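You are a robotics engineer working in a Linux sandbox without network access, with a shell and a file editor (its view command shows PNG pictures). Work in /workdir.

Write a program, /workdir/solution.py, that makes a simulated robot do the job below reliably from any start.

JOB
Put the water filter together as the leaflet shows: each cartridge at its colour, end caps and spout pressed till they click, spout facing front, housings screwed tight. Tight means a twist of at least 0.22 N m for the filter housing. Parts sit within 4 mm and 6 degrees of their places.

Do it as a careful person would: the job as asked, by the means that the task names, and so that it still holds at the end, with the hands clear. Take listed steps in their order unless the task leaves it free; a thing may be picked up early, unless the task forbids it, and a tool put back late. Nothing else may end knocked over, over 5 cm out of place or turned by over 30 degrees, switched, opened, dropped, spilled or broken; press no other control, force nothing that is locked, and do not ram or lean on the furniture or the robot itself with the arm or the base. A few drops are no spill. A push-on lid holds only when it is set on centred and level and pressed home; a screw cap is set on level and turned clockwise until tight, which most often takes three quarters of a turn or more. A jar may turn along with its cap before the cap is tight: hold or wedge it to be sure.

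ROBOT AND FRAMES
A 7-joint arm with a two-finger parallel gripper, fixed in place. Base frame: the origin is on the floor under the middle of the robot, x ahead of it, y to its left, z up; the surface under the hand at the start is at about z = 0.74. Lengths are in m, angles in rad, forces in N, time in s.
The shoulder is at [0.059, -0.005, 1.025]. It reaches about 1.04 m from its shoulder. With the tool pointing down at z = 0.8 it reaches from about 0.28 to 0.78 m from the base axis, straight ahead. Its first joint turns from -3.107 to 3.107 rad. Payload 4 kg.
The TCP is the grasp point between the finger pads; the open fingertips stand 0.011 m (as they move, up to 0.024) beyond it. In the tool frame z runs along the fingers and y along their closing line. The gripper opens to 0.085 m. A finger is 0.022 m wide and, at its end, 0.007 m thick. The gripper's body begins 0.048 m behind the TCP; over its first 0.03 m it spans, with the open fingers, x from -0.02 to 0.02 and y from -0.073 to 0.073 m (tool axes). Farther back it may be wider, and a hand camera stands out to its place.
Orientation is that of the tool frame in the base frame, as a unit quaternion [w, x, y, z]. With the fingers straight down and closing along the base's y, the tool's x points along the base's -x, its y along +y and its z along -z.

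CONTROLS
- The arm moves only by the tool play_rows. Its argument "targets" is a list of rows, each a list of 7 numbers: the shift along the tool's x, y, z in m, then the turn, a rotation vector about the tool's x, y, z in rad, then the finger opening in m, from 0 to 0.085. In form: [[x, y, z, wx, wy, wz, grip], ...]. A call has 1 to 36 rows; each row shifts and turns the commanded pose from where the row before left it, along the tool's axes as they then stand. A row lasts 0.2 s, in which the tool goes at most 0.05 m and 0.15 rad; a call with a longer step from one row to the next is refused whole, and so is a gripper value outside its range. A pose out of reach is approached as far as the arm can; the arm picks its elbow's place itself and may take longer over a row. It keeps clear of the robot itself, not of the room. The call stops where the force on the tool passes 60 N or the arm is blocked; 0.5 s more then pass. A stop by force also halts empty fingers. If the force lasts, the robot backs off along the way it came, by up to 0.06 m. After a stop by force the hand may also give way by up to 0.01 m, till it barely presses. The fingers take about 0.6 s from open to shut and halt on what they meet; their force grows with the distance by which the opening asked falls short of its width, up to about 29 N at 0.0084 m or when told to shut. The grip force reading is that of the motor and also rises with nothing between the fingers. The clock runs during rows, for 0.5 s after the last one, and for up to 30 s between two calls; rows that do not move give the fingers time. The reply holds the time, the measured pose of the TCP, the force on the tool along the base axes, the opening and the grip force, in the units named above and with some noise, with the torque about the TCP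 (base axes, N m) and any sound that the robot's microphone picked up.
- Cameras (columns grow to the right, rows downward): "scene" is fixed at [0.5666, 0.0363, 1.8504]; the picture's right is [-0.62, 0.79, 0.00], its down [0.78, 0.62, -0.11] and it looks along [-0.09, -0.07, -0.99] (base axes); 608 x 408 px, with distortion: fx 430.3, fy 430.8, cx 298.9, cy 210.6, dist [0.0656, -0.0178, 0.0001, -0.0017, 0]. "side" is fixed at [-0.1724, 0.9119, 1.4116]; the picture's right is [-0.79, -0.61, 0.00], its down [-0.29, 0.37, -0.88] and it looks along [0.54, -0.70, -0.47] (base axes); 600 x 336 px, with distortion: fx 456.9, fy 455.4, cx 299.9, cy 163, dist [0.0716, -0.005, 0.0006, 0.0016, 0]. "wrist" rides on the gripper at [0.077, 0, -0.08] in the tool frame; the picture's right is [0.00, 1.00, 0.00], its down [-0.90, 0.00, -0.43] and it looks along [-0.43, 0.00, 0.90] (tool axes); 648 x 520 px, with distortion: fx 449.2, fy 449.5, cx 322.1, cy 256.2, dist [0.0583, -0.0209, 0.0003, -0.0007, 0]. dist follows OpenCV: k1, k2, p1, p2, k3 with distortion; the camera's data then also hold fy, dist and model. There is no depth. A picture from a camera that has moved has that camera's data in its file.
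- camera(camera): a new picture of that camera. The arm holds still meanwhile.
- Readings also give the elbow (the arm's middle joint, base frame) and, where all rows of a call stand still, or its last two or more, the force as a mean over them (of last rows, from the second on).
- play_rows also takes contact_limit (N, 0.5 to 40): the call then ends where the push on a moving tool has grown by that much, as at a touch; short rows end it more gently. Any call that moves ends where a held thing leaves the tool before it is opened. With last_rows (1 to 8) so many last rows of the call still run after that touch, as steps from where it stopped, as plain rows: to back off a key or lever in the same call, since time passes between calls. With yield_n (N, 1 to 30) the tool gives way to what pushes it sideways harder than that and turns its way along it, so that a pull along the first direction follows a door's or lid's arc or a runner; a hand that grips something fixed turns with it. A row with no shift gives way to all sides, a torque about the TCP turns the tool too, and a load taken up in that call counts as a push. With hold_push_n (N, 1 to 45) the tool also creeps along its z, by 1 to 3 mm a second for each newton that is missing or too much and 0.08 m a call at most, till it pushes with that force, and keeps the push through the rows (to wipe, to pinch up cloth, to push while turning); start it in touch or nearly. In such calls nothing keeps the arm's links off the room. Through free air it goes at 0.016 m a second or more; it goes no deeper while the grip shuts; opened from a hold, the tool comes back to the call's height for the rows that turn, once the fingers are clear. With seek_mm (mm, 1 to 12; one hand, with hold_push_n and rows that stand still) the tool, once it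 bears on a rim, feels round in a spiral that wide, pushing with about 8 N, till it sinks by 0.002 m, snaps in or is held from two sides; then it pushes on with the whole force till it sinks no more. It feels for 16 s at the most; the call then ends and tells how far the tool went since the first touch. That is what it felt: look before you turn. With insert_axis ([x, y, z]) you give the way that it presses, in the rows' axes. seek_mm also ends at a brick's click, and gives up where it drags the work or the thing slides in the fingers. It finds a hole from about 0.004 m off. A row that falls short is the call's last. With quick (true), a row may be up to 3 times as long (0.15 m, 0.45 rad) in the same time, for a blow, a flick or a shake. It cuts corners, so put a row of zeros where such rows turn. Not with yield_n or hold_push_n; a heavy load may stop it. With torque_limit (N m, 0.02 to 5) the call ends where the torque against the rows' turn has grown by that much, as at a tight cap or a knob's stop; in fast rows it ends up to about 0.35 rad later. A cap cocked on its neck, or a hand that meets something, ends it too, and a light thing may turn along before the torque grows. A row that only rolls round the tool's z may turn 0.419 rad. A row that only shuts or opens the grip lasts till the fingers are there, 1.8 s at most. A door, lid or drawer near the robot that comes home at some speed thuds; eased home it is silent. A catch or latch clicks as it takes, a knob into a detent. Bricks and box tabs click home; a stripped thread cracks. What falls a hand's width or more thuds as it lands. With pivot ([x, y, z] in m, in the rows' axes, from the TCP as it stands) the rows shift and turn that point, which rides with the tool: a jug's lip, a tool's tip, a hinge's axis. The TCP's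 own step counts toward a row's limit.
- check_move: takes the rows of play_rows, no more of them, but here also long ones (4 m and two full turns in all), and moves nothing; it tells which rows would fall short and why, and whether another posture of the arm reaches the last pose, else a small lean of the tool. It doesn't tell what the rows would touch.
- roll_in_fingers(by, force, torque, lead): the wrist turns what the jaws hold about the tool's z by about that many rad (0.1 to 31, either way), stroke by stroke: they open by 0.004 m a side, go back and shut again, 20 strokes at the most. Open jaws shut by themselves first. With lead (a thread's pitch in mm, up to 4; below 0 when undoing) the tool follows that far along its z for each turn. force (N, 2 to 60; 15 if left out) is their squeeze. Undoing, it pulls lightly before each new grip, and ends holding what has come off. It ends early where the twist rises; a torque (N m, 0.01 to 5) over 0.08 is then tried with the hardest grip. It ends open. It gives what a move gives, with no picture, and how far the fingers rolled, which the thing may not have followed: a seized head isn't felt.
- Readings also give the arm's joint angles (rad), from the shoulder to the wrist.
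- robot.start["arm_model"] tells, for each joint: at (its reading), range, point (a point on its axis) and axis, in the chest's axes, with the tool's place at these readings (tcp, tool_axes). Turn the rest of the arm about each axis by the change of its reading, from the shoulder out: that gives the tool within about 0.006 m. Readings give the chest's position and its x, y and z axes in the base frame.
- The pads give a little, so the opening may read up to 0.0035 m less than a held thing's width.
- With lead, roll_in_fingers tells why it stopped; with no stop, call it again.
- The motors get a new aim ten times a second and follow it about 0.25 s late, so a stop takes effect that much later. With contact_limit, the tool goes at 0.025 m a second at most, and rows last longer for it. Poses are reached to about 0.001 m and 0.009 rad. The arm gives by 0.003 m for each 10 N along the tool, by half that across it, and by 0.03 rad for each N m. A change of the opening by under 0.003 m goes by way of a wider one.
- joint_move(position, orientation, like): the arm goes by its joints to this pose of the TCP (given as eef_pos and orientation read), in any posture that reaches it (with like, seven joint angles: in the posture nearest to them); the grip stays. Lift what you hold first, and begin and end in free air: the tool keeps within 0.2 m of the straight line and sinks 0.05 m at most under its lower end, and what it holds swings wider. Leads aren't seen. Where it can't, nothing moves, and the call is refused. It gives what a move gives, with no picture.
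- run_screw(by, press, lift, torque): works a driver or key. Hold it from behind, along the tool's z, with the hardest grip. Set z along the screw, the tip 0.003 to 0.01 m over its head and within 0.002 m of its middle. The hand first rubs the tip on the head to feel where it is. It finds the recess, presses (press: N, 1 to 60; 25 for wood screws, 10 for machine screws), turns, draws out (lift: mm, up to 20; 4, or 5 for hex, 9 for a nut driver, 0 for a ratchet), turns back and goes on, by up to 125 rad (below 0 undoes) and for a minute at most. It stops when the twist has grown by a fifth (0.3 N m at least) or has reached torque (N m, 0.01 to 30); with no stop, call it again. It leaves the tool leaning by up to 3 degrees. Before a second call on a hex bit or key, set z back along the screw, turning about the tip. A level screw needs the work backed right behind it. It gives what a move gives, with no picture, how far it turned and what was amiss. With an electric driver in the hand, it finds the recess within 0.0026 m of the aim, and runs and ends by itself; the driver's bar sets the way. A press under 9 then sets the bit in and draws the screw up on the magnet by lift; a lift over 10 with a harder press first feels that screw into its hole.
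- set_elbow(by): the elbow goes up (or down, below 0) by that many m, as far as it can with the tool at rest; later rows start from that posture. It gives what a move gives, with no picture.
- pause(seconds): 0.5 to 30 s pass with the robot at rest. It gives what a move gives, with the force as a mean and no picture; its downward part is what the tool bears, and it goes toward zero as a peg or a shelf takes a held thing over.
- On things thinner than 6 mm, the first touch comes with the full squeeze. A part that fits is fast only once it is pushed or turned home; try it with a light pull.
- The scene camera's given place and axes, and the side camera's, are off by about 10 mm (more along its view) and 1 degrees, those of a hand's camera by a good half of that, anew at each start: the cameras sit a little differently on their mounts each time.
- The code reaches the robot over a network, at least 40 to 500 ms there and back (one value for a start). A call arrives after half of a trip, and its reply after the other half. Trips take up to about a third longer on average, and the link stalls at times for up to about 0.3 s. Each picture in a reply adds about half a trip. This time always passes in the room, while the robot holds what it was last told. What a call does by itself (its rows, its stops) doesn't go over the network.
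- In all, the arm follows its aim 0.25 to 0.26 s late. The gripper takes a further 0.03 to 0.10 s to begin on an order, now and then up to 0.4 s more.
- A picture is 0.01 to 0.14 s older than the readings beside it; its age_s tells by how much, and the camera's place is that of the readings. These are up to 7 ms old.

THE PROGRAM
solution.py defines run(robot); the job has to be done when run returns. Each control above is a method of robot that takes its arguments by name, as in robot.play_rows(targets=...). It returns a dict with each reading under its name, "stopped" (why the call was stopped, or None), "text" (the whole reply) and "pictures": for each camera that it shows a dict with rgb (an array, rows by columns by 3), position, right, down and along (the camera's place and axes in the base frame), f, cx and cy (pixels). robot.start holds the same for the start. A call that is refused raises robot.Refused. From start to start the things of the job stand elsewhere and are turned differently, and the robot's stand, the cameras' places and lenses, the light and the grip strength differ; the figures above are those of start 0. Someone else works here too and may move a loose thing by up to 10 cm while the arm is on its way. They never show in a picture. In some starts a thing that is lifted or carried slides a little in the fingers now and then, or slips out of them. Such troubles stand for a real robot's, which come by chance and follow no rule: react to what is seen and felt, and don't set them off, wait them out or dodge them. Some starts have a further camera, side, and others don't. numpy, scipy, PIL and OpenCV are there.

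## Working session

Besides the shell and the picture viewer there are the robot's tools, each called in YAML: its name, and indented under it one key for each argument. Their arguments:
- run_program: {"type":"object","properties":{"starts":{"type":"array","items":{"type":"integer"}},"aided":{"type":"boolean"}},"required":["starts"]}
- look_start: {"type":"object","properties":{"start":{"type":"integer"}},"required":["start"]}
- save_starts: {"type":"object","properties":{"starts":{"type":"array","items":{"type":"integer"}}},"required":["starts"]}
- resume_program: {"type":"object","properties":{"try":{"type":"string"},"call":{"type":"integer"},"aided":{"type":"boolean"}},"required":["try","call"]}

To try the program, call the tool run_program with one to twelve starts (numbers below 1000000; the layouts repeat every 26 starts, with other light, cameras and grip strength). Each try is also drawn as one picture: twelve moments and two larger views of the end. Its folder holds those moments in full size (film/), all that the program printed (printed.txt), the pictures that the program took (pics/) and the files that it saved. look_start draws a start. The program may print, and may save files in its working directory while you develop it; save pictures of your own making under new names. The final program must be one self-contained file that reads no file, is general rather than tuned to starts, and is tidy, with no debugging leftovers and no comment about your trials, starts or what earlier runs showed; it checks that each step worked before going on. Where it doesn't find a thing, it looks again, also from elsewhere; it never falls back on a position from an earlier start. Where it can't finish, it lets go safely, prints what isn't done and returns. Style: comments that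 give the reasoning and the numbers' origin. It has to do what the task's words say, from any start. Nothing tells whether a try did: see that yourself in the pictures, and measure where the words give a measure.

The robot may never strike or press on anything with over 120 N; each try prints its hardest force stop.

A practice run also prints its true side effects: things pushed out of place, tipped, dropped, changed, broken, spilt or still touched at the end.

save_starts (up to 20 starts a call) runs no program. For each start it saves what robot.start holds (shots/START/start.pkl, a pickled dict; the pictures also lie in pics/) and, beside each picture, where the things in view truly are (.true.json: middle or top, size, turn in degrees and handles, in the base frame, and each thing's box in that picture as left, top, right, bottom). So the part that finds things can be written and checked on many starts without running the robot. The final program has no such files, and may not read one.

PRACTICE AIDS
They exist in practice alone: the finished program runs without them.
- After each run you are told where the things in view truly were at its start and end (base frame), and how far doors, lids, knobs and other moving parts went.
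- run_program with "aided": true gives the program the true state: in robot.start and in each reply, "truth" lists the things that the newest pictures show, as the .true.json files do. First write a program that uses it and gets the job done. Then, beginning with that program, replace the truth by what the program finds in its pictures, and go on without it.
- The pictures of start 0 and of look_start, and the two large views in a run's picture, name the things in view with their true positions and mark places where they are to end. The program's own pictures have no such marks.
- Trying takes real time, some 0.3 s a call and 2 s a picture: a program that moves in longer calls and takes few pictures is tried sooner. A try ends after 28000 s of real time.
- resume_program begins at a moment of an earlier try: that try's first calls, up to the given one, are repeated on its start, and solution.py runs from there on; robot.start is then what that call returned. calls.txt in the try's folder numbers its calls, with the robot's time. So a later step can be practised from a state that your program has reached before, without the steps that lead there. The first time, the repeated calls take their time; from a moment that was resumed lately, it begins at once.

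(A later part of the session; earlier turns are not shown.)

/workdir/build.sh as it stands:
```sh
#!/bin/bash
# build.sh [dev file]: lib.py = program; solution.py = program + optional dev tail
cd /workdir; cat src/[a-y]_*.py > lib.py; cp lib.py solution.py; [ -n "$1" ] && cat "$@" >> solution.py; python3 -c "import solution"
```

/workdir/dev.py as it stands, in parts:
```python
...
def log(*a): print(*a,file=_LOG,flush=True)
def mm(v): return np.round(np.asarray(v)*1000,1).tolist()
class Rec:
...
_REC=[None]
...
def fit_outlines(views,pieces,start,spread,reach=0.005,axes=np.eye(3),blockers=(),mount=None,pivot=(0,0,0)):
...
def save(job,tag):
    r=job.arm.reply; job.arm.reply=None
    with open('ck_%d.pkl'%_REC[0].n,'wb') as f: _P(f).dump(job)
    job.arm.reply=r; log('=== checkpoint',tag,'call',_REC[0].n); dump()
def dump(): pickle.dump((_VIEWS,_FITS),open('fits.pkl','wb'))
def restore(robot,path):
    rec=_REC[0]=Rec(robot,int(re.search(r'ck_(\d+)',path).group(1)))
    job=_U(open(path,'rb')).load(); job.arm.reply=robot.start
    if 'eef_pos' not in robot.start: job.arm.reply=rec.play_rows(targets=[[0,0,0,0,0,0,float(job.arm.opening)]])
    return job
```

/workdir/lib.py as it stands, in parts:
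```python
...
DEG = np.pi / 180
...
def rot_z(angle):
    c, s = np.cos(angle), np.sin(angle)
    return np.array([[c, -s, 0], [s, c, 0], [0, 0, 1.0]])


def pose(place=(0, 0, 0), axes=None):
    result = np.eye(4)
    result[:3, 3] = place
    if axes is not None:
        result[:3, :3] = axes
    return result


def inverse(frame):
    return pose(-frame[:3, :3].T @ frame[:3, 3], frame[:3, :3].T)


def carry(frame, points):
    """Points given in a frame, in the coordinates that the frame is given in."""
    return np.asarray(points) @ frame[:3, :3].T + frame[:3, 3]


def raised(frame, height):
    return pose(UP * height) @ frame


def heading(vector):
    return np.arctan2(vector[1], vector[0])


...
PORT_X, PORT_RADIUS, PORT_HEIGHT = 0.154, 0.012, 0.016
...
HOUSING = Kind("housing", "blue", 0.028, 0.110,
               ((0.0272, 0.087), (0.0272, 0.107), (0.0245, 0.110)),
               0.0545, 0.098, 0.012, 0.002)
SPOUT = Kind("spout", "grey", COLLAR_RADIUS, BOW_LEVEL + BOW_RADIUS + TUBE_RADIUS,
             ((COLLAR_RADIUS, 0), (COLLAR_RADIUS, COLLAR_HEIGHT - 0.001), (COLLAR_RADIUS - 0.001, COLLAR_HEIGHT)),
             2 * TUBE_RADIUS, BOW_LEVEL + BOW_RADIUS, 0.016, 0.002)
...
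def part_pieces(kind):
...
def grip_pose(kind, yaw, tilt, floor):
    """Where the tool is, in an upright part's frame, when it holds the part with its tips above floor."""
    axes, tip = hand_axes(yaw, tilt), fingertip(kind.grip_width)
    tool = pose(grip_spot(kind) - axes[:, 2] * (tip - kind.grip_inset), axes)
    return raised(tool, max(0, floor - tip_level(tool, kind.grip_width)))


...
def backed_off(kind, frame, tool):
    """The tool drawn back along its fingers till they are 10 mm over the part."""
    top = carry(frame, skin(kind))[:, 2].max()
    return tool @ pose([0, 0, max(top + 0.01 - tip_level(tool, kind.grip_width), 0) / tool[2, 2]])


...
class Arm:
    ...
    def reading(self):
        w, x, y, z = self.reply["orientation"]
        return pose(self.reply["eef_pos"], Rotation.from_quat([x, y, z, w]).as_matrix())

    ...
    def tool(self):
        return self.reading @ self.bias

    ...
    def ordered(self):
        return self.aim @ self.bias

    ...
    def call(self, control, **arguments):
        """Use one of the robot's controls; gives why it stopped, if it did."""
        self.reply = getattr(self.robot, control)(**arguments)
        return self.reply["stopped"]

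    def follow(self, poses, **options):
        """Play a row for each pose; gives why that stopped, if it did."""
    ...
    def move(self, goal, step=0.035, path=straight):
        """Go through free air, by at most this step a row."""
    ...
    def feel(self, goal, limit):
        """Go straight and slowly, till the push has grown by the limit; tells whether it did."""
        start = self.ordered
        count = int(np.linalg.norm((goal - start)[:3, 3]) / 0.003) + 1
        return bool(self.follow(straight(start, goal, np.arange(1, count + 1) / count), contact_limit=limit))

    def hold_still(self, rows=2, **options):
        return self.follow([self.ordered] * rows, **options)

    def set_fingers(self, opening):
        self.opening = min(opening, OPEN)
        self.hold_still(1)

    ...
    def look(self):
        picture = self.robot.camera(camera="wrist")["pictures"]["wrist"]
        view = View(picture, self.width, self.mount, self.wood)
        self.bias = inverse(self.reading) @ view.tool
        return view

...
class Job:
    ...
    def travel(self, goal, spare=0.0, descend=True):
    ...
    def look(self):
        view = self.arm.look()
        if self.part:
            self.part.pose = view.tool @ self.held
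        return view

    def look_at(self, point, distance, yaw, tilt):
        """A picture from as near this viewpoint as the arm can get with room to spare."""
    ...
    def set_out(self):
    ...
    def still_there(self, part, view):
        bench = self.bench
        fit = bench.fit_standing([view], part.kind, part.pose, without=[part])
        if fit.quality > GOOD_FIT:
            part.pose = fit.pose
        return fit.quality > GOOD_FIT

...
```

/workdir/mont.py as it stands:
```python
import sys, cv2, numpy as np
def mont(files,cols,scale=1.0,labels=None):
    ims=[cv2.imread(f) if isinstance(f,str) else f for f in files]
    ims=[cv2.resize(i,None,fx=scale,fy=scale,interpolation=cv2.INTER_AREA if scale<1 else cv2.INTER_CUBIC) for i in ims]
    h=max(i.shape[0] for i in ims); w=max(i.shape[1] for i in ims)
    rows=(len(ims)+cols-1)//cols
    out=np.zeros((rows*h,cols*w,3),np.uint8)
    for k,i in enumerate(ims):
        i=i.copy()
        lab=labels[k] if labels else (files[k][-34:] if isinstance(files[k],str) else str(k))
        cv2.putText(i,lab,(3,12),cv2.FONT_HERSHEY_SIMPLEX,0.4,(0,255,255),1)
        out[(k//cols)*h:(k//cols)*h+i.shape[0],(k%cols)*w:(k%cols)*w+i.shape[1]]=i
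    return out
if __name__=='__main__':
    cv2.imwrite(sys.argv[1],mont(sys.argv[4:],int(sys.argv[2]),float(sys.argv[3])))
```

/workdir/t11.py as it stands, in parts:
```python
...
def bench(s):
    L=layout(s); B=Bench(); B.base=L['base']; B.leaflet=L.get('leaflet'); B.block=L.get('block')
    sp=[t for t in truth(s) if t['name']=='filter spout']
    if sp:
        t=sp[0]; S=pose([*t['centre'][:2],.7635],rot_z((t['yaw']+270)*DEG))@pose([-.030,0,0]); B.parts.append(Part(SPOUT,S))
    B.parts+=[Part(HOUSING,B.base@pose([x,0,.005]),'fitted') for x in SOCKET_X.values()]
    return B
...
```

```bash
cd /workdir; cat runs/012_start1/log.txt | grep -v "^   bias\| camera \|^   off" | cut -c1-360
```

```text
#331 455.8  hold_still<set_fingers 1 p=[584.6, 157.2, 888.4] F=[0.6, 0.8, 0.1] M=[0.01, 0.0, 0.03] w=66.6/0 j=[0.2, 0.7, -0.1, 1.4, 0.1, 1.1, -0.2] mean force: [0.33, 0.14, 0.01]
#332 458.0  wind_wrist 6 p=[586.6, 157.7, 888.8] F=[0.5, -0.4, 0.1] M=[0.01, 0.05, 0.03] w=66.6/0 j=[-0.3, 1.1, -1.4, 1.3, 1.1, 1.5, 1.2] 
#333 468.3 roll_in_fingers  [('by', 3.8), ('force', 20), ('torque', 0.3), ('lead', 3)] p=[584.8, 156.8, 886.8] F=[0.3, -0.2, 0.9] M=[-0.04, 0.0, -0.01] w=69.3/0 j=[0.3, 0.7, 0.1, 1.4, -0.1, 1.1, -1.8] mean force: [0.13, -0.08, -0.1] | fingers rolled: 3.805 | strokes: 2
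   seat [1.0, -1.5, 4.4] yaw -1.04
None ['stopped', 'text', 'time_s', 'eef_pos', 'orientation', 'force', 'mean force', 'moment', 'width', 'gripper_force', 'joint angles', 'elbow', 'chest position', 'chest axes', 'fingers rolled', 'strokes', 'truth', 'pictures']
#334 469.7  hold_still<set_fingers 1 p=[584.8, 156.8, 886.8] F=[0.3, -0.5, 1.3] M=[0.01, -0.01, -0.01] w=66.6/0 j=[0.3, 0.7, 0.1, 1.4, -0.1, 1.1, -1.8] mean force: [0.0, 0.18, 0.15]
#335 473.6  wind_wrist 11 p=[586.1, 156.3, 886.3] F=[0.0, -1.2, -0.7] M=[0.0, 0.0, -0.02] w=66.6/0 j=[-0.3, 1.1, -1.4, 1.3, 1.1, 1.5, 1.1] 
#336 483.8 roll_in_fingers  [('by', 3.8), ('force', 20), ('torque', 0.3), ('lead', 3)] p=[585.4, 159.4, 885.4] F=[0.1, 0.4, -0.6] M=[0.01, 0.03, -0.03] w=70.0/0 j=[0.3, 0.7, 0.1, 1.4, -0.1, 1.1, -1.9] mean force: [0.5, -0.04, -0.09] | fingers rolled: 3.805 | strokes: 2
   seat [1.8, 1.0, 3.0] yaw -1.14
None ['stopped', 'text', 'time_s', 'eef_pos', 'orientation', 'force', 'mean force', 'moment', 'width', 'gripper_force', 'joint angles', 'elbow', 'chest position', 'chest axes', 'fingers rolled', 'strokes', 'truth', 'pictures']
#337 485.2  hold_still<set_fingers 1 p=[585.3, 159.3, 885.2] F=[-0.1, -0.4, 0.2] M=[-0.01, -0.01, 0.01] w=65.8/0 j=[0.3, 0.7, 0.1, 1.4, -0.1, 1.1, -1.9] mean force: [-0.09, 0.11, 0.13]
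#338 489.1  wind_wrist 11 p=[586.8, 158.3, 885.4] F=[0.3, -0.3, -0.7] M=[0.0, -0.01, -0.01] w=65.8/0 j=[-0.3, 1.1, -1.4, 1.3, 1.1, 1.5, 1.1] 
#339 499.6 roll_in_fingers  [('by', 3.8), ('force', 20), ('torque', 0.3), ('lead', 3)] p=[584.9, 157.1, 884.0] F=[0.4, -0.4, 0.4] M=[0.0, -0.03, -0.03] w=69.4/0 j=[0.3, 0.7, 0.1, 1.4, -0.1, 1.1, -1.9] mean force: [0.23, -0.01, 0.06] | fingers rolled: 3.805 | strokes: 2
   seat [1.7, -1.0, 1.6] yaw -1.15
None ['stopped', 'text', 'time_s', 'eef_pos', 'orientation', 'force', 'mean force', 'moment', 'width', 'gripper_force', 'joint angles', 'elbow', 'chest position', 'chest axes', 'fingers rolled', 'strokes', 'truth', 'pictures']
#340 501.0  hold_still<set_fingers 1 p=[584.9, 157.0, 883.9] F=[-0.5, -0.3, 0.1] M=[-0.02, -0.04, 0.01] w=66.8/0 j=[0.3, 0.7, 0.1, 1.4, -0.1, 1.1, -1.9] mean force: [-0.06, 0.1, -0.27]
#341 504.9  wind_wrist 11 p=[586.6, 156.4, 884.3] F=[0.4, 0.2, -0.4] M=[-0.03, -0.01, 0.0] w=66.8/0 j=[-0.3, 1.1, -1.4, 1.4, 1.1, 1.5, 1.1] 
#342 515.1 roll_in_fingers  [('by', 3.8), ('force', 20), ('torque', 0.3), ('lead', 3)] p=[585.8, 158.6, 883.0] F=[0.2, 0.2, 0.2] M=[0.02, 0.0, 0.0] w=69.8/0 j=[0.3, 0.7, 0.1, 1.4, -0.1, 1.0, -1.9] mean force: [-0.32, -0.15, -0.66] | fingers rolled: 3.805 | strokes: 2
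   seat [3.0, 1.0, 0.6] yaw -1.14
None ['stopped', 'text', 'time_s', 'eef_pos', 'orientation', 'force', 'mean force', 'moment', 'width', 'gripper_force', 'joint angles', 'elbow', 'chest position', 'chest axes', 'fingers rolled', 'strokes', 'truth', 'pictures']
#343 516.6  hold_still<set_fingers 1 p=[585.8, 158.6, 883.0] F=[-0.3, 0.5, 0.1] M=[0.01, 0.01, -0.01] w=66.5/0 j=[0.3, 0.7, 0.1, 1.4, -0.1, 1.0, -1.9] mean force: [0.15, -0.21, -0.01]
#344 520.4  wind_wrist 11 p=[587.4, 157.8, 882.8] F=[0.1, 0.6, -0.6] M=[-0.02, -0.03, 0.02] w=66.5/0 j=[-0.3, 1.1, -1.4, 1.4, 1.1, 1.5, 1.1] 
#345 538.0 roll_in_fingers  [('by', 3.8), ('force', 20), ('torque', 0.3), ('lead', 3)] p=[584.5, 157.7, 881.5] F=[0.8, 0.3, -1.2] M=[-0.02, 0.01, 0.02] w=70.3/0 j=[-0.0, 0.8, -0.6, 1.4, 0.5, 1.1, -1.3] mean force: [-0.07, 0.0, 0.09] | fingers rolled: 3.194 | strokes: 3 | stopped: the twist at the wrist rose to the torque asked for
   seat [0.8, -0.1, -0.9] yaw -0.08
the twist at the wrist rose to the torque asked for ['stopped', 'text', 'time_s', 'eef_pos', 'orientation', 'force', 'mean force', 'moment', 'width', 'gripper_force', 'joint angles', 'elbow', 'chest position', 'chest axes', 'fingers rolled', 'strokes', 'truth', 'pictures']
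time_s: 538.0
eef_pos: [0.5845, 0.1577, 0.8815]
orientation: [0.001, 0.955, -0.296, 0.003]
force: [0.8, 0.3, -1.2]
mean force: [-0.07, 0.0, 0.09]
moment: [-0.02, 0.01, 0.02]
width: 0.0703
gripper_force: 0.1
joint angles: [-0.038, 0.798, -0.628, 1.363, 0.49, 1.133, -1.251]
elbow: [0.3575, -0.0186, 1.3212]
chest position: [-0.0002, 0.0, 1.0247]
chest axes: [[1.0, 0.0, 0.0], [0.0, 1.0, 0.0], [0.0, 0.0, 1.0]]
fingers rolled: 3.194
strokes: 3
stopped: the twist at the wrist rose to the torque asked for
#346 539.8  wind_wrist 4 p=[585.7, 157.2, 880.8] F=[0.3, -0.1, -0.4] M=[0.01, -0.02, -0.01] w=70.3/0 j=[-0.2, 1.0, -1.2, 1.4, 0.9, 1.4, -0.3] 
#347 542.4 set_elbow  [('by', 0.2)] p=[585.4, 157.8, 881.1] F=[0.1, -0.3, -0.3] M=[0.03, 0.0, -0.02] w=70.3/0 j=[0.1, 0.7, -0.3, 1.4, 0.2, 1.1, 0.2] out of reach, approached as far as the arm can: row 1
=== checkpoint rolled call 347
   fit 0 fit_base<run grey q=0.94 seen=0.17 at=[577.9, 70.2, 768.0] d=[0.6, 0.1, 0.0] r=[0.0, 0.0, 0.04] 
#349 544.3  hold_still<set_fingers 1 p=[585.3, 157.8, 881.2] F=[-0.2, 0.0, 1.4] M=[0.17, 0.32, 0.18] w=55.5/37 j=[0.1, 0.7, -0.3, 1.4, 0.2, 1.1, 0.2] mean force: [0.19, -0.15, 0.44]
#350 545.2   1 p=[585.3, 157.8, 881.2] F=[0.8, -0.1, 0.0] M=[0.09, 0.06, -0.1] w=55.5/37 j=[0.1, 0.7, -0.3, 1.4, 0.2, 1.1, 0.2] 
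   seat [1.4, 0.1, -1.3] yaw 1.16
#351 546.1   1 p=[585.3, 157.8, 881.2] F=[1.2, 2.0, 0.4] M=[0.09, 0.17, -0.09] w=55.5/36 j=[0.1, 0.7, -0.3, 1.4, 0.2, 1.1, 0.2] 
   seat [1.4, 0.1, -1.3] yaw 1.15
#352 547.0   1 p=[585.3, 157.8, 881.2] F=[-0.4, 1.3, 0.4] M=[-0.2, -0.21, 0.32] w=55.5/36 j=[0.1, 0.7, -0.3, 1.4, 0.2, 1.1, 0.2] 
   seat [1.4, 0.1, -1.3] yaw 1.15
#353 548.5  hold_still 4 p=[585.3, 157.8, 881.2] F=[1.3, 0.7, 0.8] M=[0.04, 0.14, 0.06] w=55.5/37 j=[0.1, 0.7, -0.3, 1.4, 0.2, 1.1, 0.2] mean force: [-0.02, 0.42, 0.27]
   seat [1.4, 0.1, -1.3] yaw 1.14
#354 549.6  hold_still<set_fingers<let_go 1 p=[585.3, 157.8, 881.2] F=[0.6, 0.3, 1.3] M=[0.03, 0.03, 0.02] w=65.1/0 j=[0.1, 0.7, -0.3, 1.4, 0.2, 1.1, 0.2] mean force: [-0.26, -0.18, -0.11]
#355 551.2  move<let_go 4 p=[585.0, 157.6, 913.1] F=[-0.8, -0.6, -0.4] M=[-0.02, 0.03, -0.02] w=65.1/0 j=[0.1, 0.7, -0.3, 1.3, 0.2, 1.1, 0.2] 
   fit 1 fit_standing<let_go blue q=0.67 seen=1.00 at=[585.6, 157.9, 773.0] d=[0.6, 0.1, 0.0] r=[0.0, 0.0, 0.0] 
   fit 2 fit_base<run grey q=0.96 seen=0.19 at=[577.8, 70.2, 768.0] d=[0.6, 0.1, 0.0] r=[0.0, 0.0, 0.05] 
#358 553.0  move<travel<look_at 1 p=[584.9, 158.2, 927.6] F=[0.3, 0.1, -0.4] M=[0.01, -0.01, 0.03] w=65.1/0 j=[0.1, 0.7, -0.3, 1.3, 0.2, 1.2, 0.2] 
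#359 555.6  move<travel<look_at 10 p=[540.2, 145.0, 964.8] F=[0.7, 0.2, -0.3] M=[0.0, -0.02, -0.02] w=65.1/0 j=[0.1, 0.3, -0.2, 2.0, 0.2, 0.4, -0.2] 
#360 556.5  hold_still<look_at 1 p=[540.5, 145.0, 964.7] F=[-0.6, 0.6, -0.4] M=[0.01, 0.02, 0.02] w=65.1/0 j=[0.1, 0.3, -0.2, 2.0, 0.2, 0.4, -0.2] mean force: [-0.12, -0.34, -0.05]
   fit 3 run<_run_code blue q=1.00 seen=1.00 at=[585.3, 157.7, 772.1] d=[-0.2, -0.2, -1.0] r=[0.0, 0.0, 0.0] 
=== checkpoint housing tight call 361
#362 561.8  move<travel<look_at 21 p=[669.4, -309.0, 1005.1] F=[0.3, -0.5, -0.5] M=[-0.02, -0.01, 0.03] w=65.1/0 j=[-0.5, 0.6, -0.0, 1.3, 0.0, 0.7, 0.0] 
#363 562.7  hold_still<look_at 1 p=[669.5, -308.6, 1005.4] F=[0.2, -0.6, -0.1] M=[0.01, -0.02, 0.04] w=65.1/0 j=[-0.5, 0.6, -0.0, 1.3, 0.0, 0.7, 0.0] mean force: [-0.03, -0.04, 0.02]
   fit 4 see<run any q=0.97 seen=1.00 at=[731.0, -344.3, 740.0] d=[-1.0, -2.3, 0.0] r=[0.0, 0.0, -3.42] 
   fit 5 see<run any q=0.41 seen=1.00 at=[731.0, -344.3, 763.5] d=[0.0, 0.0, 0.0] r=[0.04, -0.11, -0.04] 
#365 564.6  move<travel 4 p=[691.5, -316.3, 963.3] F=[0.1, -1.1, 0.4] M=[-0.01, -0.01, -0.03] w=29.8/0 j=[-0.4, 0.8, 0.1, 1.1, 0.0, 0.9, -0.2] 
#366 565.5  move<travel 1 p=[691.9, -316.2, 949.2] F=[-0.1, -1.3, -0.2] M=[-0.03, 0.01, 0.0] w=29.8/0 j=[-0.4, 0.8, 0.1, 1.1, 0.0, 0.9, -0.2] 
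   fit 6 see<run any q=0.95 seen=1.00 at=[731.0, -344.0, 740.0] d=[-0.0, 0.3, 0.0] r=[0.0, 0.0, 0.04] 
   fit 7 see<run any q=0.51 seen=1.00 at=[731.0, -344.0, 763.5] d=[0.0, 0.0, 0.0] r=[0.31, -0.96, 0.69] 
#368 566.8  move 1 p=[691.8, -316.2, 948.4] F=[0.6, 0.3, 1.2] M=[0.0, 0.0, 0.0] w=29.8/0 j=[-0.4, 0.8, 0.1, 1.1, 0.0, 0.9, -0.2] 
#369 569.7  feel [('targets', 11), ('contact_limit', 4)] p=[700.4, -324.3, 919.6] F=[-0.6, -0.7, -0.3] M=[0.0, 0.0, -0.03] w=29.8/0 j=[-0.4, 0.8, 0.1, 1.1, 0.0, 0.9, -0.2] 
#370 571.0  hold_still<set_fingers 1 p=[700.4, -323.9, 919.4] F=[-0.5, -0.7, 0.7] M=[0.01, -0.01, 0.0] w=8.9/37 j=[-0.4, 0.8, 0.1, 1.1, 0.0, 0.9, -0.2] mean force: [-0.01, 0.0, -0.04]
   fit 8 hold<run any q=0.57 seen=0.79 at=[730.0, -342.0, 754.1] d=[-5.2, -0.7, 8.4] r=[0.76, -1.08, 0.0] 
#372 573.1  move 5 p=[700.7, -323.8, 949.5] F=[0.6, -0.1, 0.2] M=[-0.01, -0.01, 0.01] w=8.9/37 j=[-0.4, 0.8, 0.1, 1.0, 0.0, 0.9, -0.2] 
   fit 9 hold<run any q=0.59 seen=0.75 at=[728.3, -343.9, 797.4] d=[-0.9, 2.0, -4.0] r=[-0.76, -1.58, 0.0] 
#374 574.7  move<travel 2 p=[699.9, -323.6, 979.4] F=[0.1, -0.2, -0.6] M=[0.04, 0.02, 0.03] w=8.9/37 j=[-0.4, 0.8, 0.1, 1.0, 0.0, 1.0, -0.2] 
#375 579.2  move<travel 19 p=[539.4, -102.9, 979.1] F=[0.2, 0.1, -1.0] M=[-0.04, 0.0, -0.01] w=8.9/36 j=[-0.7, 0.4, -0.5, 1.7, -0.1, 0.9, 1.0] 
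#376 580.1  move<travel 1 p=[539.6, -102.1, 968.4] F=[-0.6, -0.8, -1.0] M=[-0.01, 0.02, -0.01] w=8.9/36 j=[-0.7, 0.4, -0.5, 1.7, -0.1, 0.8, 1.0] 
   fit 10 hold<run any q=0.52 seen=0.79 at=[563.5, -83.2, 808.4] d=[-3.4, -0.4, 2.9] r=[0.48, -1.77, -0.0] 
   fit 11 fit_base<run grey q=0.99 seen=0.85 at=[577.1, 70.6, 768.0] d=[-0.7, 0.3, 0.0] r=[0.0, 0.0, -0.04] 
=== checkpoint spout over port call 377
#378 581.8  move 3 p=[538.3, -103.2, 961.1] F=[-0.4, 0.2, -0.6] M=[-0.01, 0.01, -0.03] w=8.9/37 j=[-0.7, 0.4, -0.5, 1.7, -0.1, 0.8, 1.0] 
   seat [-0.2, -0.2, 20.9] yaw -2.53
   fit 12 hold<run any q=0.56 seen=0.78 at=[564.8, -83.8, 802.3] d=[-0.9, 0.5, 2.4] r=[0.06, -0.32, -0.0] 
#380 583.9  feel [('targets', 5), ('contact_limit', 3)] p=[537.9, -103.4, 948.3] F=[0.1, -0.1, -0.4] M=[0.03, 0.04, 0.03] w=8.9/37 j=[-0.7, 0.4, -0.5, 1.7, -0.1, 0.8, 1.0] 
   seat [-0.3, -0.4, 8.0] yaw -2.53
   fit 13 hold<run any q=0.66 seen=0.75 at=[564.1, -83.0, 791.0] d=[-0.3, -0.4, 0.9] r=[0.32, -0.15, -0.0] 
=== checkpoint spout half in call 381
#382 585.7  feel [('targets', 4), ('contact_limit', 3)] p=[537.0, -102.4, 941.8] F=[-1.1, 1.4, -1.1] M=[-0.07, -0.02, -0.04] w=8.9/37 j=[-0.7, 0.4, -0.5, 1.8, -0.1, 0.8, 1.0] heard: snap | stopped in row 4: the force on the tool changed by as much as was asked; the commanded pose now lies on the row's line, as far along as the tool got
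   seat [-1.1, 0.8, 1.4] yaw -2.53
   fit 14 hold<run any q=0.68 seen=0.75 at=[563.8, -83.2, 786.3] d=[0.3, 0.7, -0.6] r=[-0.18, -0.13, -0.0] 
#384 587.3  hold_still 3 p=[537.0, -102.4, 941.8] F=[-1.2, 2.6, -2.7] M=[-0.02, 0.0, 0.01] w=8.9/36 j=[-0.7, 0.4, -0.5, 1.8, -0.1, 0.8, 1.0] mean force: [-1.4, 2.09, -1.41]
#385 588.2   1 p=[536.9, -102.3, 941.9] F=[-0.3, 0.7, -2.5] M=[0.05, 0.05, 0.28] w=8.9/37 j=[-0.7, 0.4, -0.5, 1.8, -0.1, 0.8, 1.0] 
   seat [-1.2, 0.6, 1.7] yaw -2.54
   fit 15 hold<run any q=0.60 seen=0.75 at=[563.7, -83.2, 785.4] d=[0.1, 0.9, 0.1] r=[-0.19, 0.04, -0.0] 
```

```bash
cd /workdir
python3 ov.py 012 6 8 9 10 13 14 3 1 2
```

```text
(no output)
```

View /workdir/v/a.png

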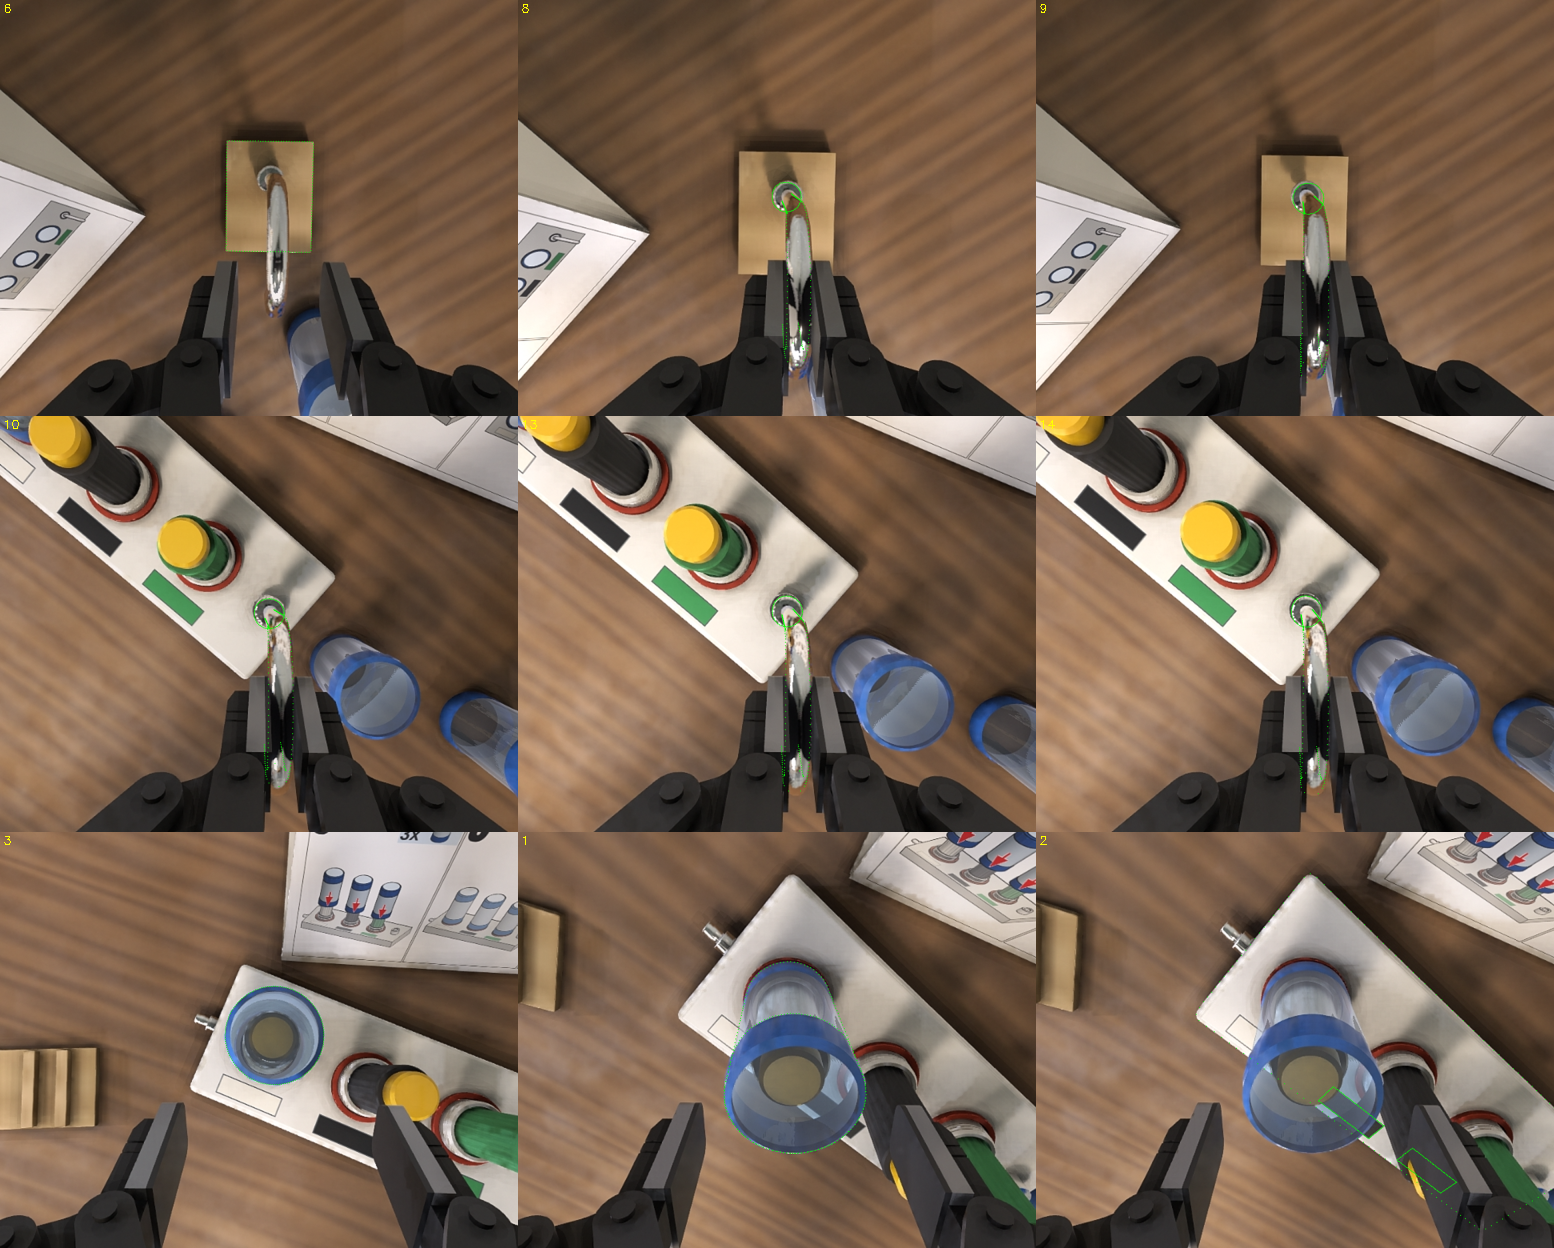

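```bash
cd /workdir; cat > exp.py <<'E'
def run(robot):
    job=restore(robot,'/workdir/runs/012_start1/ck_381.pkl'); arm,bench=job.arm,job.bench
    try:
        sp=job.part; held=job.held
        seat=bench.base@pose([PORT_X,0,PORT_HEIGHT],rot_z(-np.pi/2+40*DEG)); final=seat@pose(axes=rot_z(-40*DEG))
        def dz(): log('   seat',mm((arm.tool@held-seat)[:3,3]),'yaw %.2f'%heading((arm.tool@held)[:,0]))
        arm.move(raised(seat,.006)@inverse(held),.001); arm.hold_still(3); dz()
        arm.set_fingers(.02); arm.hold_still(3); job.part=None; sp.state='fitted'; sp.pose=raised(seat,.002)
        arm.move(backed_off(SPOUT,sp.pose,arm.ordered),.015)
        log([t for t in arm.reply['truth'] if 'spout' in t['name']]); v=job.look()
        vs=[job.look_at(carry(seat,[.02,0,.08]),.25,y*DEG,0) for y in (-50,50)]
        f=fit_outlines(vs,part_pieces(SPOUT),sp.pose,[.0005,.0005,.002,.03,.03,.05],.006,axes=seat[:3,:3])
        log([t for t in robot.camera(camera='scene')['truth'] if 'spout' in t['name']])
        save(job,'spout resting')
        grip=grip_pose(SPOUT,np.pi,0,0); arm.opening=.035
        job.travel(backed_off(SPOUT,sp.pose,sp.pose@grip)); job.look(); arm.feel(sp.pose@grip,4); arm.set_fingers(0); job.look()
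        held=inverse(arm.tool)@sp.pose
        arm.move(raised(arm.ordered,.003),.002); arm.hold_still(3)
        arm.follow([raised(seat,.005)@pose(axes=rot_z(-a*DEG))@inverse(held) for a in np.linspace(0,40,12)],torque_limit=.2); dz(); job.look()
        for z in np.arange(.005,-.008,-.001):
            arm.follow([raised(final,z)@inverse(held)]*4); dz()
            if 'snap' in arm.reply['text']: break
        arm.hold_still(3)
        for i in range(3): arm.follow([raised(arm.ordered,.0015)]*4); dz()
        arm.follow([raised(arm.ordered,-.002)]*4)
        arm.set_fingers(.02); sp.pose=final; arm.move(backed_off(SPOUT,sp.pose,arm.ordered),.015); job.look()
        vs=[job.look_at(carry(seat,[.02,0,.08]),.25,y*DEG,0) for y in (-50,50)]
        f=fit_outlines(vs,part_pieces(SPOUT),sp.pose,[.0005,.0005,.002,.03,.03,.05],.006,axes=final[:3,:3])
        save(job,'spout in')
        h=[p for p in bench.parts if p.kind is HOUSING and p.state=='fitted'][0]; h.pose=pose([.5853,.1577,.7725]); g=h.pose@grip_pose(HOUSING,.3,0,0); arm.opening=.075
        job.travel(backed_off(HOUSING,h.pose,g)); job.still_there(h,job.look()); g=h.pose@grip_pose(HOUSING,.3,0,0); arm.feel(g,4); arm.set_fingers(.052)
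        for i in range(10):
            arm.follow([arm.ordered@pose(axes=rot_z(.006))]); m=[]
            for k in range(4): arm.hold_still(1); m.append(arm.reply['moment'][2])
            log('   twist',i,np.mean(m),np.std(m),heading(arm.reading[:,0]))
            if abs(np.mean(m))>.33: break
        arm.set_fingers(.066); log([t for t in robot.camera(camera='scene')['truth'] if 'housing' in t['name'] and 'filter' in t['name']])
        arm.call('roll_in_fingers',by=3,force=20,torque=.3,lead=3)
    except Exception:
        import traceback; traceback.print_exc()
    dump()
E
./build.sh dev.py exp.py
```

```text
(no output)
```

resume_program:
  try: "012_start1"
  call: 381
  aided: true

```text
start 1: the program ran to its end; ended at 721 s after 104 calls; force stops 0; side effects: none; picture: runs/013_start1/film.png
truly, at the start (base frame, m): water filter base middle [0.576, 0.058, 0.763], turned -95.0 degrees; housing gasket middle [0.44, 0.494, 0.758], turned -72.0 degrees; sediment cartridge middle [0.678, 0.361, 0.786], turned -88.0 degrees; housing gasket middle [0.466, 0.413, 0.758], turned -72.0 degrees; carbon cartridge middle [0.658, 0.513, 0.786], turned -98.0 degrees; housing gasket middle [0.493, 0.332, 0.758], turned -72.0 degrees; mineral cartridge middle [0.717, 0.287, 0.786], turned -117.0 degrees; cartridge end cap middle [0.712, 0.416, 0.747], turned -95.0 degrees; filter housing middle [0.447, -0.178, 0.795], turned -80.0 degrees; cartridge end cap middle [0.589, 0.406, 0.747], turned -104.0 degrees; filter housing middle [0.589, -0.3, 0.795], turned -71.0 degrees; cartridge end cap middle [0.601, 0.307, 0.747], turned -99.0 degrees; filter housing middle [0.561, -0.17, 0.795], turned -120.0 degrees; filter spout middle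 [0.707, -0.327, 0.831], turned -126.0 degrees; water filter leaflet middle [0.81, -0.012, 0.873], turned -77.0 degrees; spout block middle [0.719, -0.336, 0.752], turned -126.0 degrees
truly, at the end (base frame, m): water filter base middle [0.576, 0.058, 0.763], turned -95.0 degrees; housing gasket middle [0.57, -0.018, 0.77], turned -166.0 degrees; sediment cartridge middle [0.585, 0.158, 0.814], turned -63.0 degrees; housing gasket middle [0.577, 0.07, 0.77], turned -91.0 degrees; carbon cartridge middle [0.577, 0.07, 0.814], turned -94.0 degrees; housing gasket middle [0.585, 0.158, 0.77], turned -122.0 degrees; mineral cartridge middle [0.569, -0.018, 0.814], turned -107.0 degrees; cartridge end cap middle [0.569, -0.018, 0.86], turned -143.0 degrees; filter housing middle [0.585, 0.157, 0.828], turned -48.0 degrees; cartridge end cap middle [0.577, 0.07, 0.86], turned -148.0 degrees; filter housing middle [0.589, -0.3, 0.795], turned -71.0 degrees; cartridge end cap middle [0.585, 0.158, 0.86], turned -119.0 degrees; filter housing middle [0.561, -0.17, 0.795], turned -120.0 degrees; filter spout middle [0.536, -0.081, 0.854], turned -96.0 degrees; water filter leaflet middle [0.81, -0.012, 0.873], turned -77.0 degrees; gasket rest middle [0.466, 0.413, 0.748], turned -71.0 degrees
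```

```bash
cd /workdir; cat runs/013_start1/log.txt | grep -v "^   bias\| camera \|^   off" | sed 's/ j=\[[^]]*\]//; s/, /,/g' | awk '/twist 0/{t=1} t&&/hold_still 1/{next} {print}' | cut -c1-260
```

```text
#382 585.5  move 3 p=[537.4,-103.3,946.9] F=[0.8,0.1,-0.3] M=[0.0,0.03,0.03] w=9.1/37 
#383 586.7  hold_still 3 p=[537.2,-103.3,946.9] F=[0.0,0.1,0.4] M=[-0.01,0.04,-0.03] w=9.1/37 mean force: [0.32,-0.01,-0.95]
   seat [-1.2,-0.2,6.4] yaw -2.53
#384 587.8  hold_still<set_fingers 1 p=[537.3,-103.3,946.9] F=[0.6,0.3,-0.2] M=[0.01,-0.04,0.0] w=19.5/0 mean force: [0.29,-0.01,-0.08]
#385 589.1  hold_still 3 p=[537.3,-103.3,946.9] F=[-0.1,0.1,0.2] M=[0.05,0.0,0.02] w=19.5/0 mean force: [0.05,0.08,-0.16]
#386 590.4  move 3 p=[530.0,-108.3,972.2] F=[0.2,-0.5,0.5] M=[0.01,-0.02,0.0] w=19.5/0 
[{'name': 'filter spout','centre': [0.536,-0.103,0.853],'size': [0.02,0.076,0.171],'yaw': -55.0,'tilt': 4,'foot_top_z': [0.765,0.941]},{'name': 'spout block','centre': [0.718,-0.335,0.752],'size': [0.07,0.09,0.024],'yaw': -126.0,'tilt': 0,'foot_top_z': [0.74,0
#388 591.7  move<travel<look_at 1 p=[530.2,-107.9,986.8] F=[-0.3,0.2,0.1] M=[0.02,-0.02,0.03] w=19.5/0 
#389 597.6  move<travel<look_at 26 p=[562.3,-121.1,1009.9] F=[0.5,0.4,-0.3] M=[-0.01,-0.01,0.01] w=19.5/0 
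#390 598.5  hold_still<look_at 1 p=[562.3,-121.0,1010.1] F=[-0.2,0.1,-0.8] M=[-0.01,0.0,-0.01] w=19.5/0 mean force: [0.15,0.12,-0.02]
#392 604.9  move<travel<look_at 27 p=[572.6,-76.7,1010.4] F=[0.1,0.1,0.2] M=[0.01,0.02,-0.01] w=19.5/0 
#393 605.8  move<travel<look_at 1 p=[572.6,-76.7,1010.7] F=[-0.7,-0.6,-0.2] M=[-0.02,0.02,-0.02] w=19.5/0 
#394 606.7  hold_still<look_at 1 p=[572.6,-76.6,1010.5] F=[0.1,-0.2,0.3] M=[0.01,0.0,-0.04] w=19.5/0 mean force: [-0.36,-0.22,-0.35]
   fit 0 run<_run_code any q=0.47 seen=0.98 at=[564.1,-82.8,779.8] d=[0.1,-0.5,-6.2] r=[0.65,0.97,3.31] 
[{'name': 'filter spout','centre': [0.536,-0.103,0.853],'size': [0.02,0.076,0.171],'yaw': -55.0,'tilt': 4,'foot_top_z': [0.765,0.941]},{'name': 'spout block','centre': [0.718,-0.335,0.752],'size': [0.07,0.09,0.024],'yaw': -126.0,'tilt': 0,'foot_top_z': [0.74,0
=== checkpoint spout resting call 395
#396 608.8  move<travel 3 p=[539.7,-101.2,984.2] F=[0.6,0.1,0.8] M=[-0.01,0.0,-0.01] w=34.8/0 
#397 609.7  move<travel 1 p=[540.4,-100.6,969.5] F=[0.2,1.0,1.0] M=[-0.02,0.06,0.0] w=34.8/0 
#399 612.5  feel [('targets',9),('contact_limit',4)] p=[539.9,-100.2,942.9] F=[-0.4,0.1,0.5] M=[-0.02,-0.01,-0.03] w=34.8/0 
#400 613.8  hold_still<set_fingers 1 p=[540.0,-100.3,943.2] F=[0.2,-0.3,-0.5] M=[-0.02,0.02,0.01] w=8.5/37 mean force: [0.16,-0.13,0.03]
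#402 615.3  move 3 p=[539.7,-100.2,946.3] F=[-0.8,0.2,-1.3] M=[0.0,-0.01,0.0] w=8.5/37 
#403 616.6  hold_still 3 p=[539.9,-100.2,946.1] F=[-0.1,-0.8,-0.7] M=[-0.01,0.01,0.01] w=8.5/37 mean force: [0.22,-0.02,-0.57]
#404 620.1   [('targets',12),('torque_limit',0.2)] p=[535.2,-80.3,945.7] F=[-0.8,-0.1,-0.8] M=[0.0,0.03,0.0] w=8.5/37 
   seat [0.6,-0.0,4.5] yaw 3.06
#406 621.9   4 p=[535.2,-80.4,945.5] F=[-0.4,-0.1,-1.3] M=[0.02,0.01,0.0] w=8.5/37 mean force: [0.02,0.11,-0.62]
   seat [0.4,0.2,4.6] yaw 3.05
#407 623.4   4 p=[535.2,-80.3,944.4] F=[0.5,0.7,-1.1] M=[0.01,0.03,0.02] w=8.5/37 mean force: [0.07,0.07,-0.54]
   seat [0.4,0.3,3.5] yaw 3.05
#408 624.9   4 p=[535.2,-80.3,944.4] F=[0.2,1.0,-1.1] M=[0.0,0.02,-0.03] w=8.5/37 mean force: [0.0,0.14,-0.66]
   seat [0.4,0.3,3.5] yaw 3.05
#409 626.4   4 p=[535.2,-80.3,943.3] F=[0.3,0.6,0.9] M=[0.0,-0.01,-0.04] w=8.5/36 mean force: [0.19,0.07,-0.35]
   seat [0.4,0.3,2.4] yaw 3.05
#410 627.9   4 p=[535.2,-80.3,942.9] F=[0.2,1.3,0.3] M=[0.03,0.01,0.04] w=8.5/37 mean force: [-0.43,-0.09,1.32]
   seat [0.4,0.3,2.0] yaw 3.05
#411 629.3   4 p=[535.2,-80.3,942.7] F=[-0.1,0.3,3.0] M=[-0.03,-0.04,-0.02] w=8.5/36 mean force: [-0.67,0.02,2.28]
   seat [0.4,0.3,1.8] yaw 3.05
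#412 630.9   4 p=[537.6,-80.8,942.3] F=[2.9,-1.2,4.0] M=[0.0,0.11,0.02] w=8.5/37 mean force: [2.85,-0.44,3.77] | heard: snap
   seat [2.8,-0.2,1.4] yaw 3.05
#413 632.1  hold_still 3 p=[537.6,-80.7,942.3] F=[3.6,0.2,4.0] M=[0.0,0.16,0.0] w=8.5/37 mean force: [2.92,-0.43,3.71]
#414 633.6   4 p=[537.5,-80.8,942.3] F=[4.3,-0.2,2.1] M=[0.02,0.1,-0.01] w=8.5/36 mean force: [4.48,-0.4,1.94]
   seat [2.7,-0.2,1.4] yaw 3.05
#415 635.1   4 p=[537.5,-80.8,942.3] F=[4.9,-0.4,-2.7] M=[-0.03,0.02,-0.02] w=8.5/37 mean force: [5.18,-0.33,-1.91]
   seat [2.7,-0.2,1.4] yaw 3.05
#416 636.6   4 p=[537.4,-80.8,942.3] F=[5.2,-0.6,-4.3] M=[0.02,-0.03,-0.02] w=8.5/36 mean force: [5.57,-0.29,-3.33]
   seat [2.6,-0.2,1.4] yaw 3.05
#417 638.1   4 p=[537.4,-80.8,942.3] F=[5.8,-0.6,-1.7] M=[0.02,0.07,0.02] w=8.5/37 mean force: [5.5,-0.42,-1.72]
#418 640.1  hold_still<set_fingers 1 p=[537.8,-81.0,942.2] F=[-0.4,-0.2,0.8] M=[0.02,-0.01,-0.03] w=19.9/0 mean force: [0.58,-0.13,-0.07]
#419 641.5  move 3 p=[535.8,-80.2,967.6] F=[-0.7,-0.3,0.4] M=[-0.01,-0.03,-0.01] w=19.9/0 
#421 642.8  move<travel<look_at 1 p=[535.4,-80.5,981.5] F=[-0.5,-0.9,0.7] M=[-0.02,0.0,-0.01] w=19.9/0 
#422 646.5  move<travel<look_at 15 p=[563.3,-120.7,1010.0] F=[-0.8,0.3,0.1] M=[0.03,0.01,-0.02] w=19.9/0 
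#423 647.4  hold_still<look_at 1 p=[563.2,-120.7,1010.2] F=[0.0,0.0,0.2] M=[-0.04,-0.02,0.0] w=19.9/0 mean force: [0.22,0.18,-0.02]
#425 653.8  move<travel<look_at 27 p=[573.0,-74.9,1009.8] F=[-0.8,-0.6,-0.4] M=[-0.01,-0.01,-0.03] w=19.9/0 
#426 654.7  hold_still<look_at 1 p=[573.0,-74.9,1010.0] F=[-0.2,0.5,0.6] M=[0.0,0.0,-0.01] w=19.9/0 mean force: [-0.18,-0.26,0.22]
   fit 1 run<_run_code any q=0.58 seen=0.78 at=[563.7,-82.6,784.0] d=[0.8,-0.5,-0.0] r=[0.34,-0.32,2.18] 
=== checkpoint spout in call 427
#428 658.1  move<travel 11 p=[584.4,157.4,912.4] F=[0.2,-0.2,-0.1] M=[-0.03,0.02,0.0] w=75.4/0 
   fit 2 fit_standing<still_there blue q=0.67 seen=1.00 at=[585.1,157.9,772.5] d=[-0.2,0.2,0.0] r=[0.0,0.0,0.0] 
#430 661.5  feel [('targets',12),('contact_limit',4)] p=[584.9,157.6,877.8] F=[0.9,-0.1,-0.1] M=[0.0,-0.01,0.0] w=75.4/0 
#431 663.1  hold_still<set_fingers 1 p=[585.1,157.4,878.2] F=[-0.3,1.1,0.1] M=[0.03,0.04,0.1] w=56.1/18 mean force: [0.21,-0.04,0.18]
#432 664.0   1 p=[585.1,157.4,878.2] F=[-0.7,-0.6,0.6] M=[-0.01,0.04,0.14] w=56.1/18 
#433 664.9  hold_still 1 p=[585.1,157.4,878.2] F=[-0.3,-0.1,0.7] M=[0.01,0.02,0.08] w=56.1/18 mean force: [-0.1,-0.33,0.49]
#434 665.8  hold_still 1 p=[585.1,157.4,878.2] F=[0.3,0.9,0.2] M=[-0.11,-0.04,0.12] w=56.1/18 mean force: [-0.17,-0.02,0.32]
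#435 666.7  hold_still 1 p=[585.1,157.4,878.2] F=[0.8,-0.2,0.8] M=[-0.07,-0.05,0.08] w=56.1/17 mean force: [0.19,-0.02,0.52]
#436 667.6  hold_still 1 p=[585.1,157.4,878.2] F=[-0.8,-0.8,0.4] M=[-0.06,-0.07,0.06] w=56.1/18 mean force: [0.17,-0.1,0.19]
   twist 0 0.085 0.021794494717703367 0.29906530563181205
#437 668.5   1 p=[585.1,157.4,878.2] F=[0.2,-0.3,-0.9] M=[-0.06,-0.01,0.19] w=56.1/18 
   twist 1 0.125 0.0792148975887743 0.29510940573241207
#442 672.9   1 p=[585.1,157.4,878.2] F=[-0.3,-0.4,-0.5] M=[-0.06,-0.05,0.18] w=56.1/18 
   twist 2 0.17250000000000001 0.08135570047636491 0.28888315674928794
#447 677.4   1 p=[585.1,157.4,878.2] F=[-0.2,-0.3,-0.4] M=[-0.04,0.03,0.3] w=56.1/17 
   twist 3 0.1275 0.07395099728874521 0.2829455729843152
#452 681.8   1 p=[585.1,157.4,878.2] F=[-0.8,-0.6,0.1] M=[-0.02,-0.01,0.37] w=56.1/18 
   twist 4 0.1925 0.09959292143521045 0.27700296383180883
#457 686.2   1 p=[585.1,157.4,878.2] F=[0.6,-0.6,0.2] M=[0.09,0.05,0.29] w=56.1/17 
   twist 5 0.205 0.0634428877022476 0.2727663685711888
#462 690.7   1 p=[585.1,157.4,878.2] F=[0.3,-0.3,0.1] M=[-0.04,-0.02,0.32] w=56.1/17 
   twist 6 0.26 0.055226805085936304 0.2648384098241096
#467 695.2   1 p=[585.0,157.3,878.2] F=[0.0,-0.2,0.8] M=[0.05,0.01,0.35] w=56.1/18 
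   twist 7 0.1475 0.023848480035423638 0.26061140124624854
#472 699.9   1 p=[585.0,157.3,878.2] F=[-1.3,-1.0,0.1] M=[0.07,0.03,0.3] w=56.1/17 
   twist 8 0.1925 0.10158124826955023 0.25268115889210363
#477 704.3   1 p=[585.0,157.3,878.2] F=[-3.3,-0.1,1.9] M=[-0.02,0.06,0.22] w=56.1/17 
   twist 9 0.21 0.05787918451395114 0.24870974280199218
#482 709.0  hold_still<set_fingers 1 p=[585.5,157.3,878.5] F=[-0.4,-1.0,-0.7] M=[0.01,0.0,0.0] w=66.2/0 mean force: [-0.55,-0.31,0.35]
[{'name': 'filter housing','centre': [0.585,0.157,0.828],'size': [0.056,0.056,0.11],'yaw': -50.0,'tilt': 0,'foot_top_z': [0.773,0.883]},{'name': 'filter housing','centre': [0.589,-0.3,0.795],'size': [0.056,0.056,0.11],'yaw': -71.0,'tilt': 0,'foot_top_z': [0.74
#483 720.6 roll_in_fingers  [('by',3),('force',20),('torque',0.3),('lead',3)] p=[585.4,157.6,878.6] F=[-0.1,-0.4,-0.7] M=[-0.02,0.0,0.0] w=69.2/0 mean force: [-0.02,0.1,-0.06] | fingers rolled: 0.017 | strokes: 2 | stopped: the twist at the wrist rose to the t
```

```bash
cd /workdir
cat > exp.py <<'E'
def run(robot):
    robot=_REC[0]=Rec(robot); job=Job(robot); arm,bench=job.arm,job.bench; T={}
    cam=robot.r.camera
    class W:
        def __getattr__(s,n):
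            if n!='camera': return getattr(raw,n)
            def f(**k):
                o=cam(**k)
                for t in o['truth']: T[t['name'],tuple(t['centre'])]=t
                return o
            return f
    raw=robot.r; robot.r=W()
    try:
        job.set_out()
    except Exception:
        import traceback; traceback.print_exc()
    robot.camera(camera='scene')
    pickle.dump((list(T.values()),arm.mount,bench.base),open('survey.pkl','wb')); dump()
E
./build.sh dev.py exp.py
```

```text
(no output)
```

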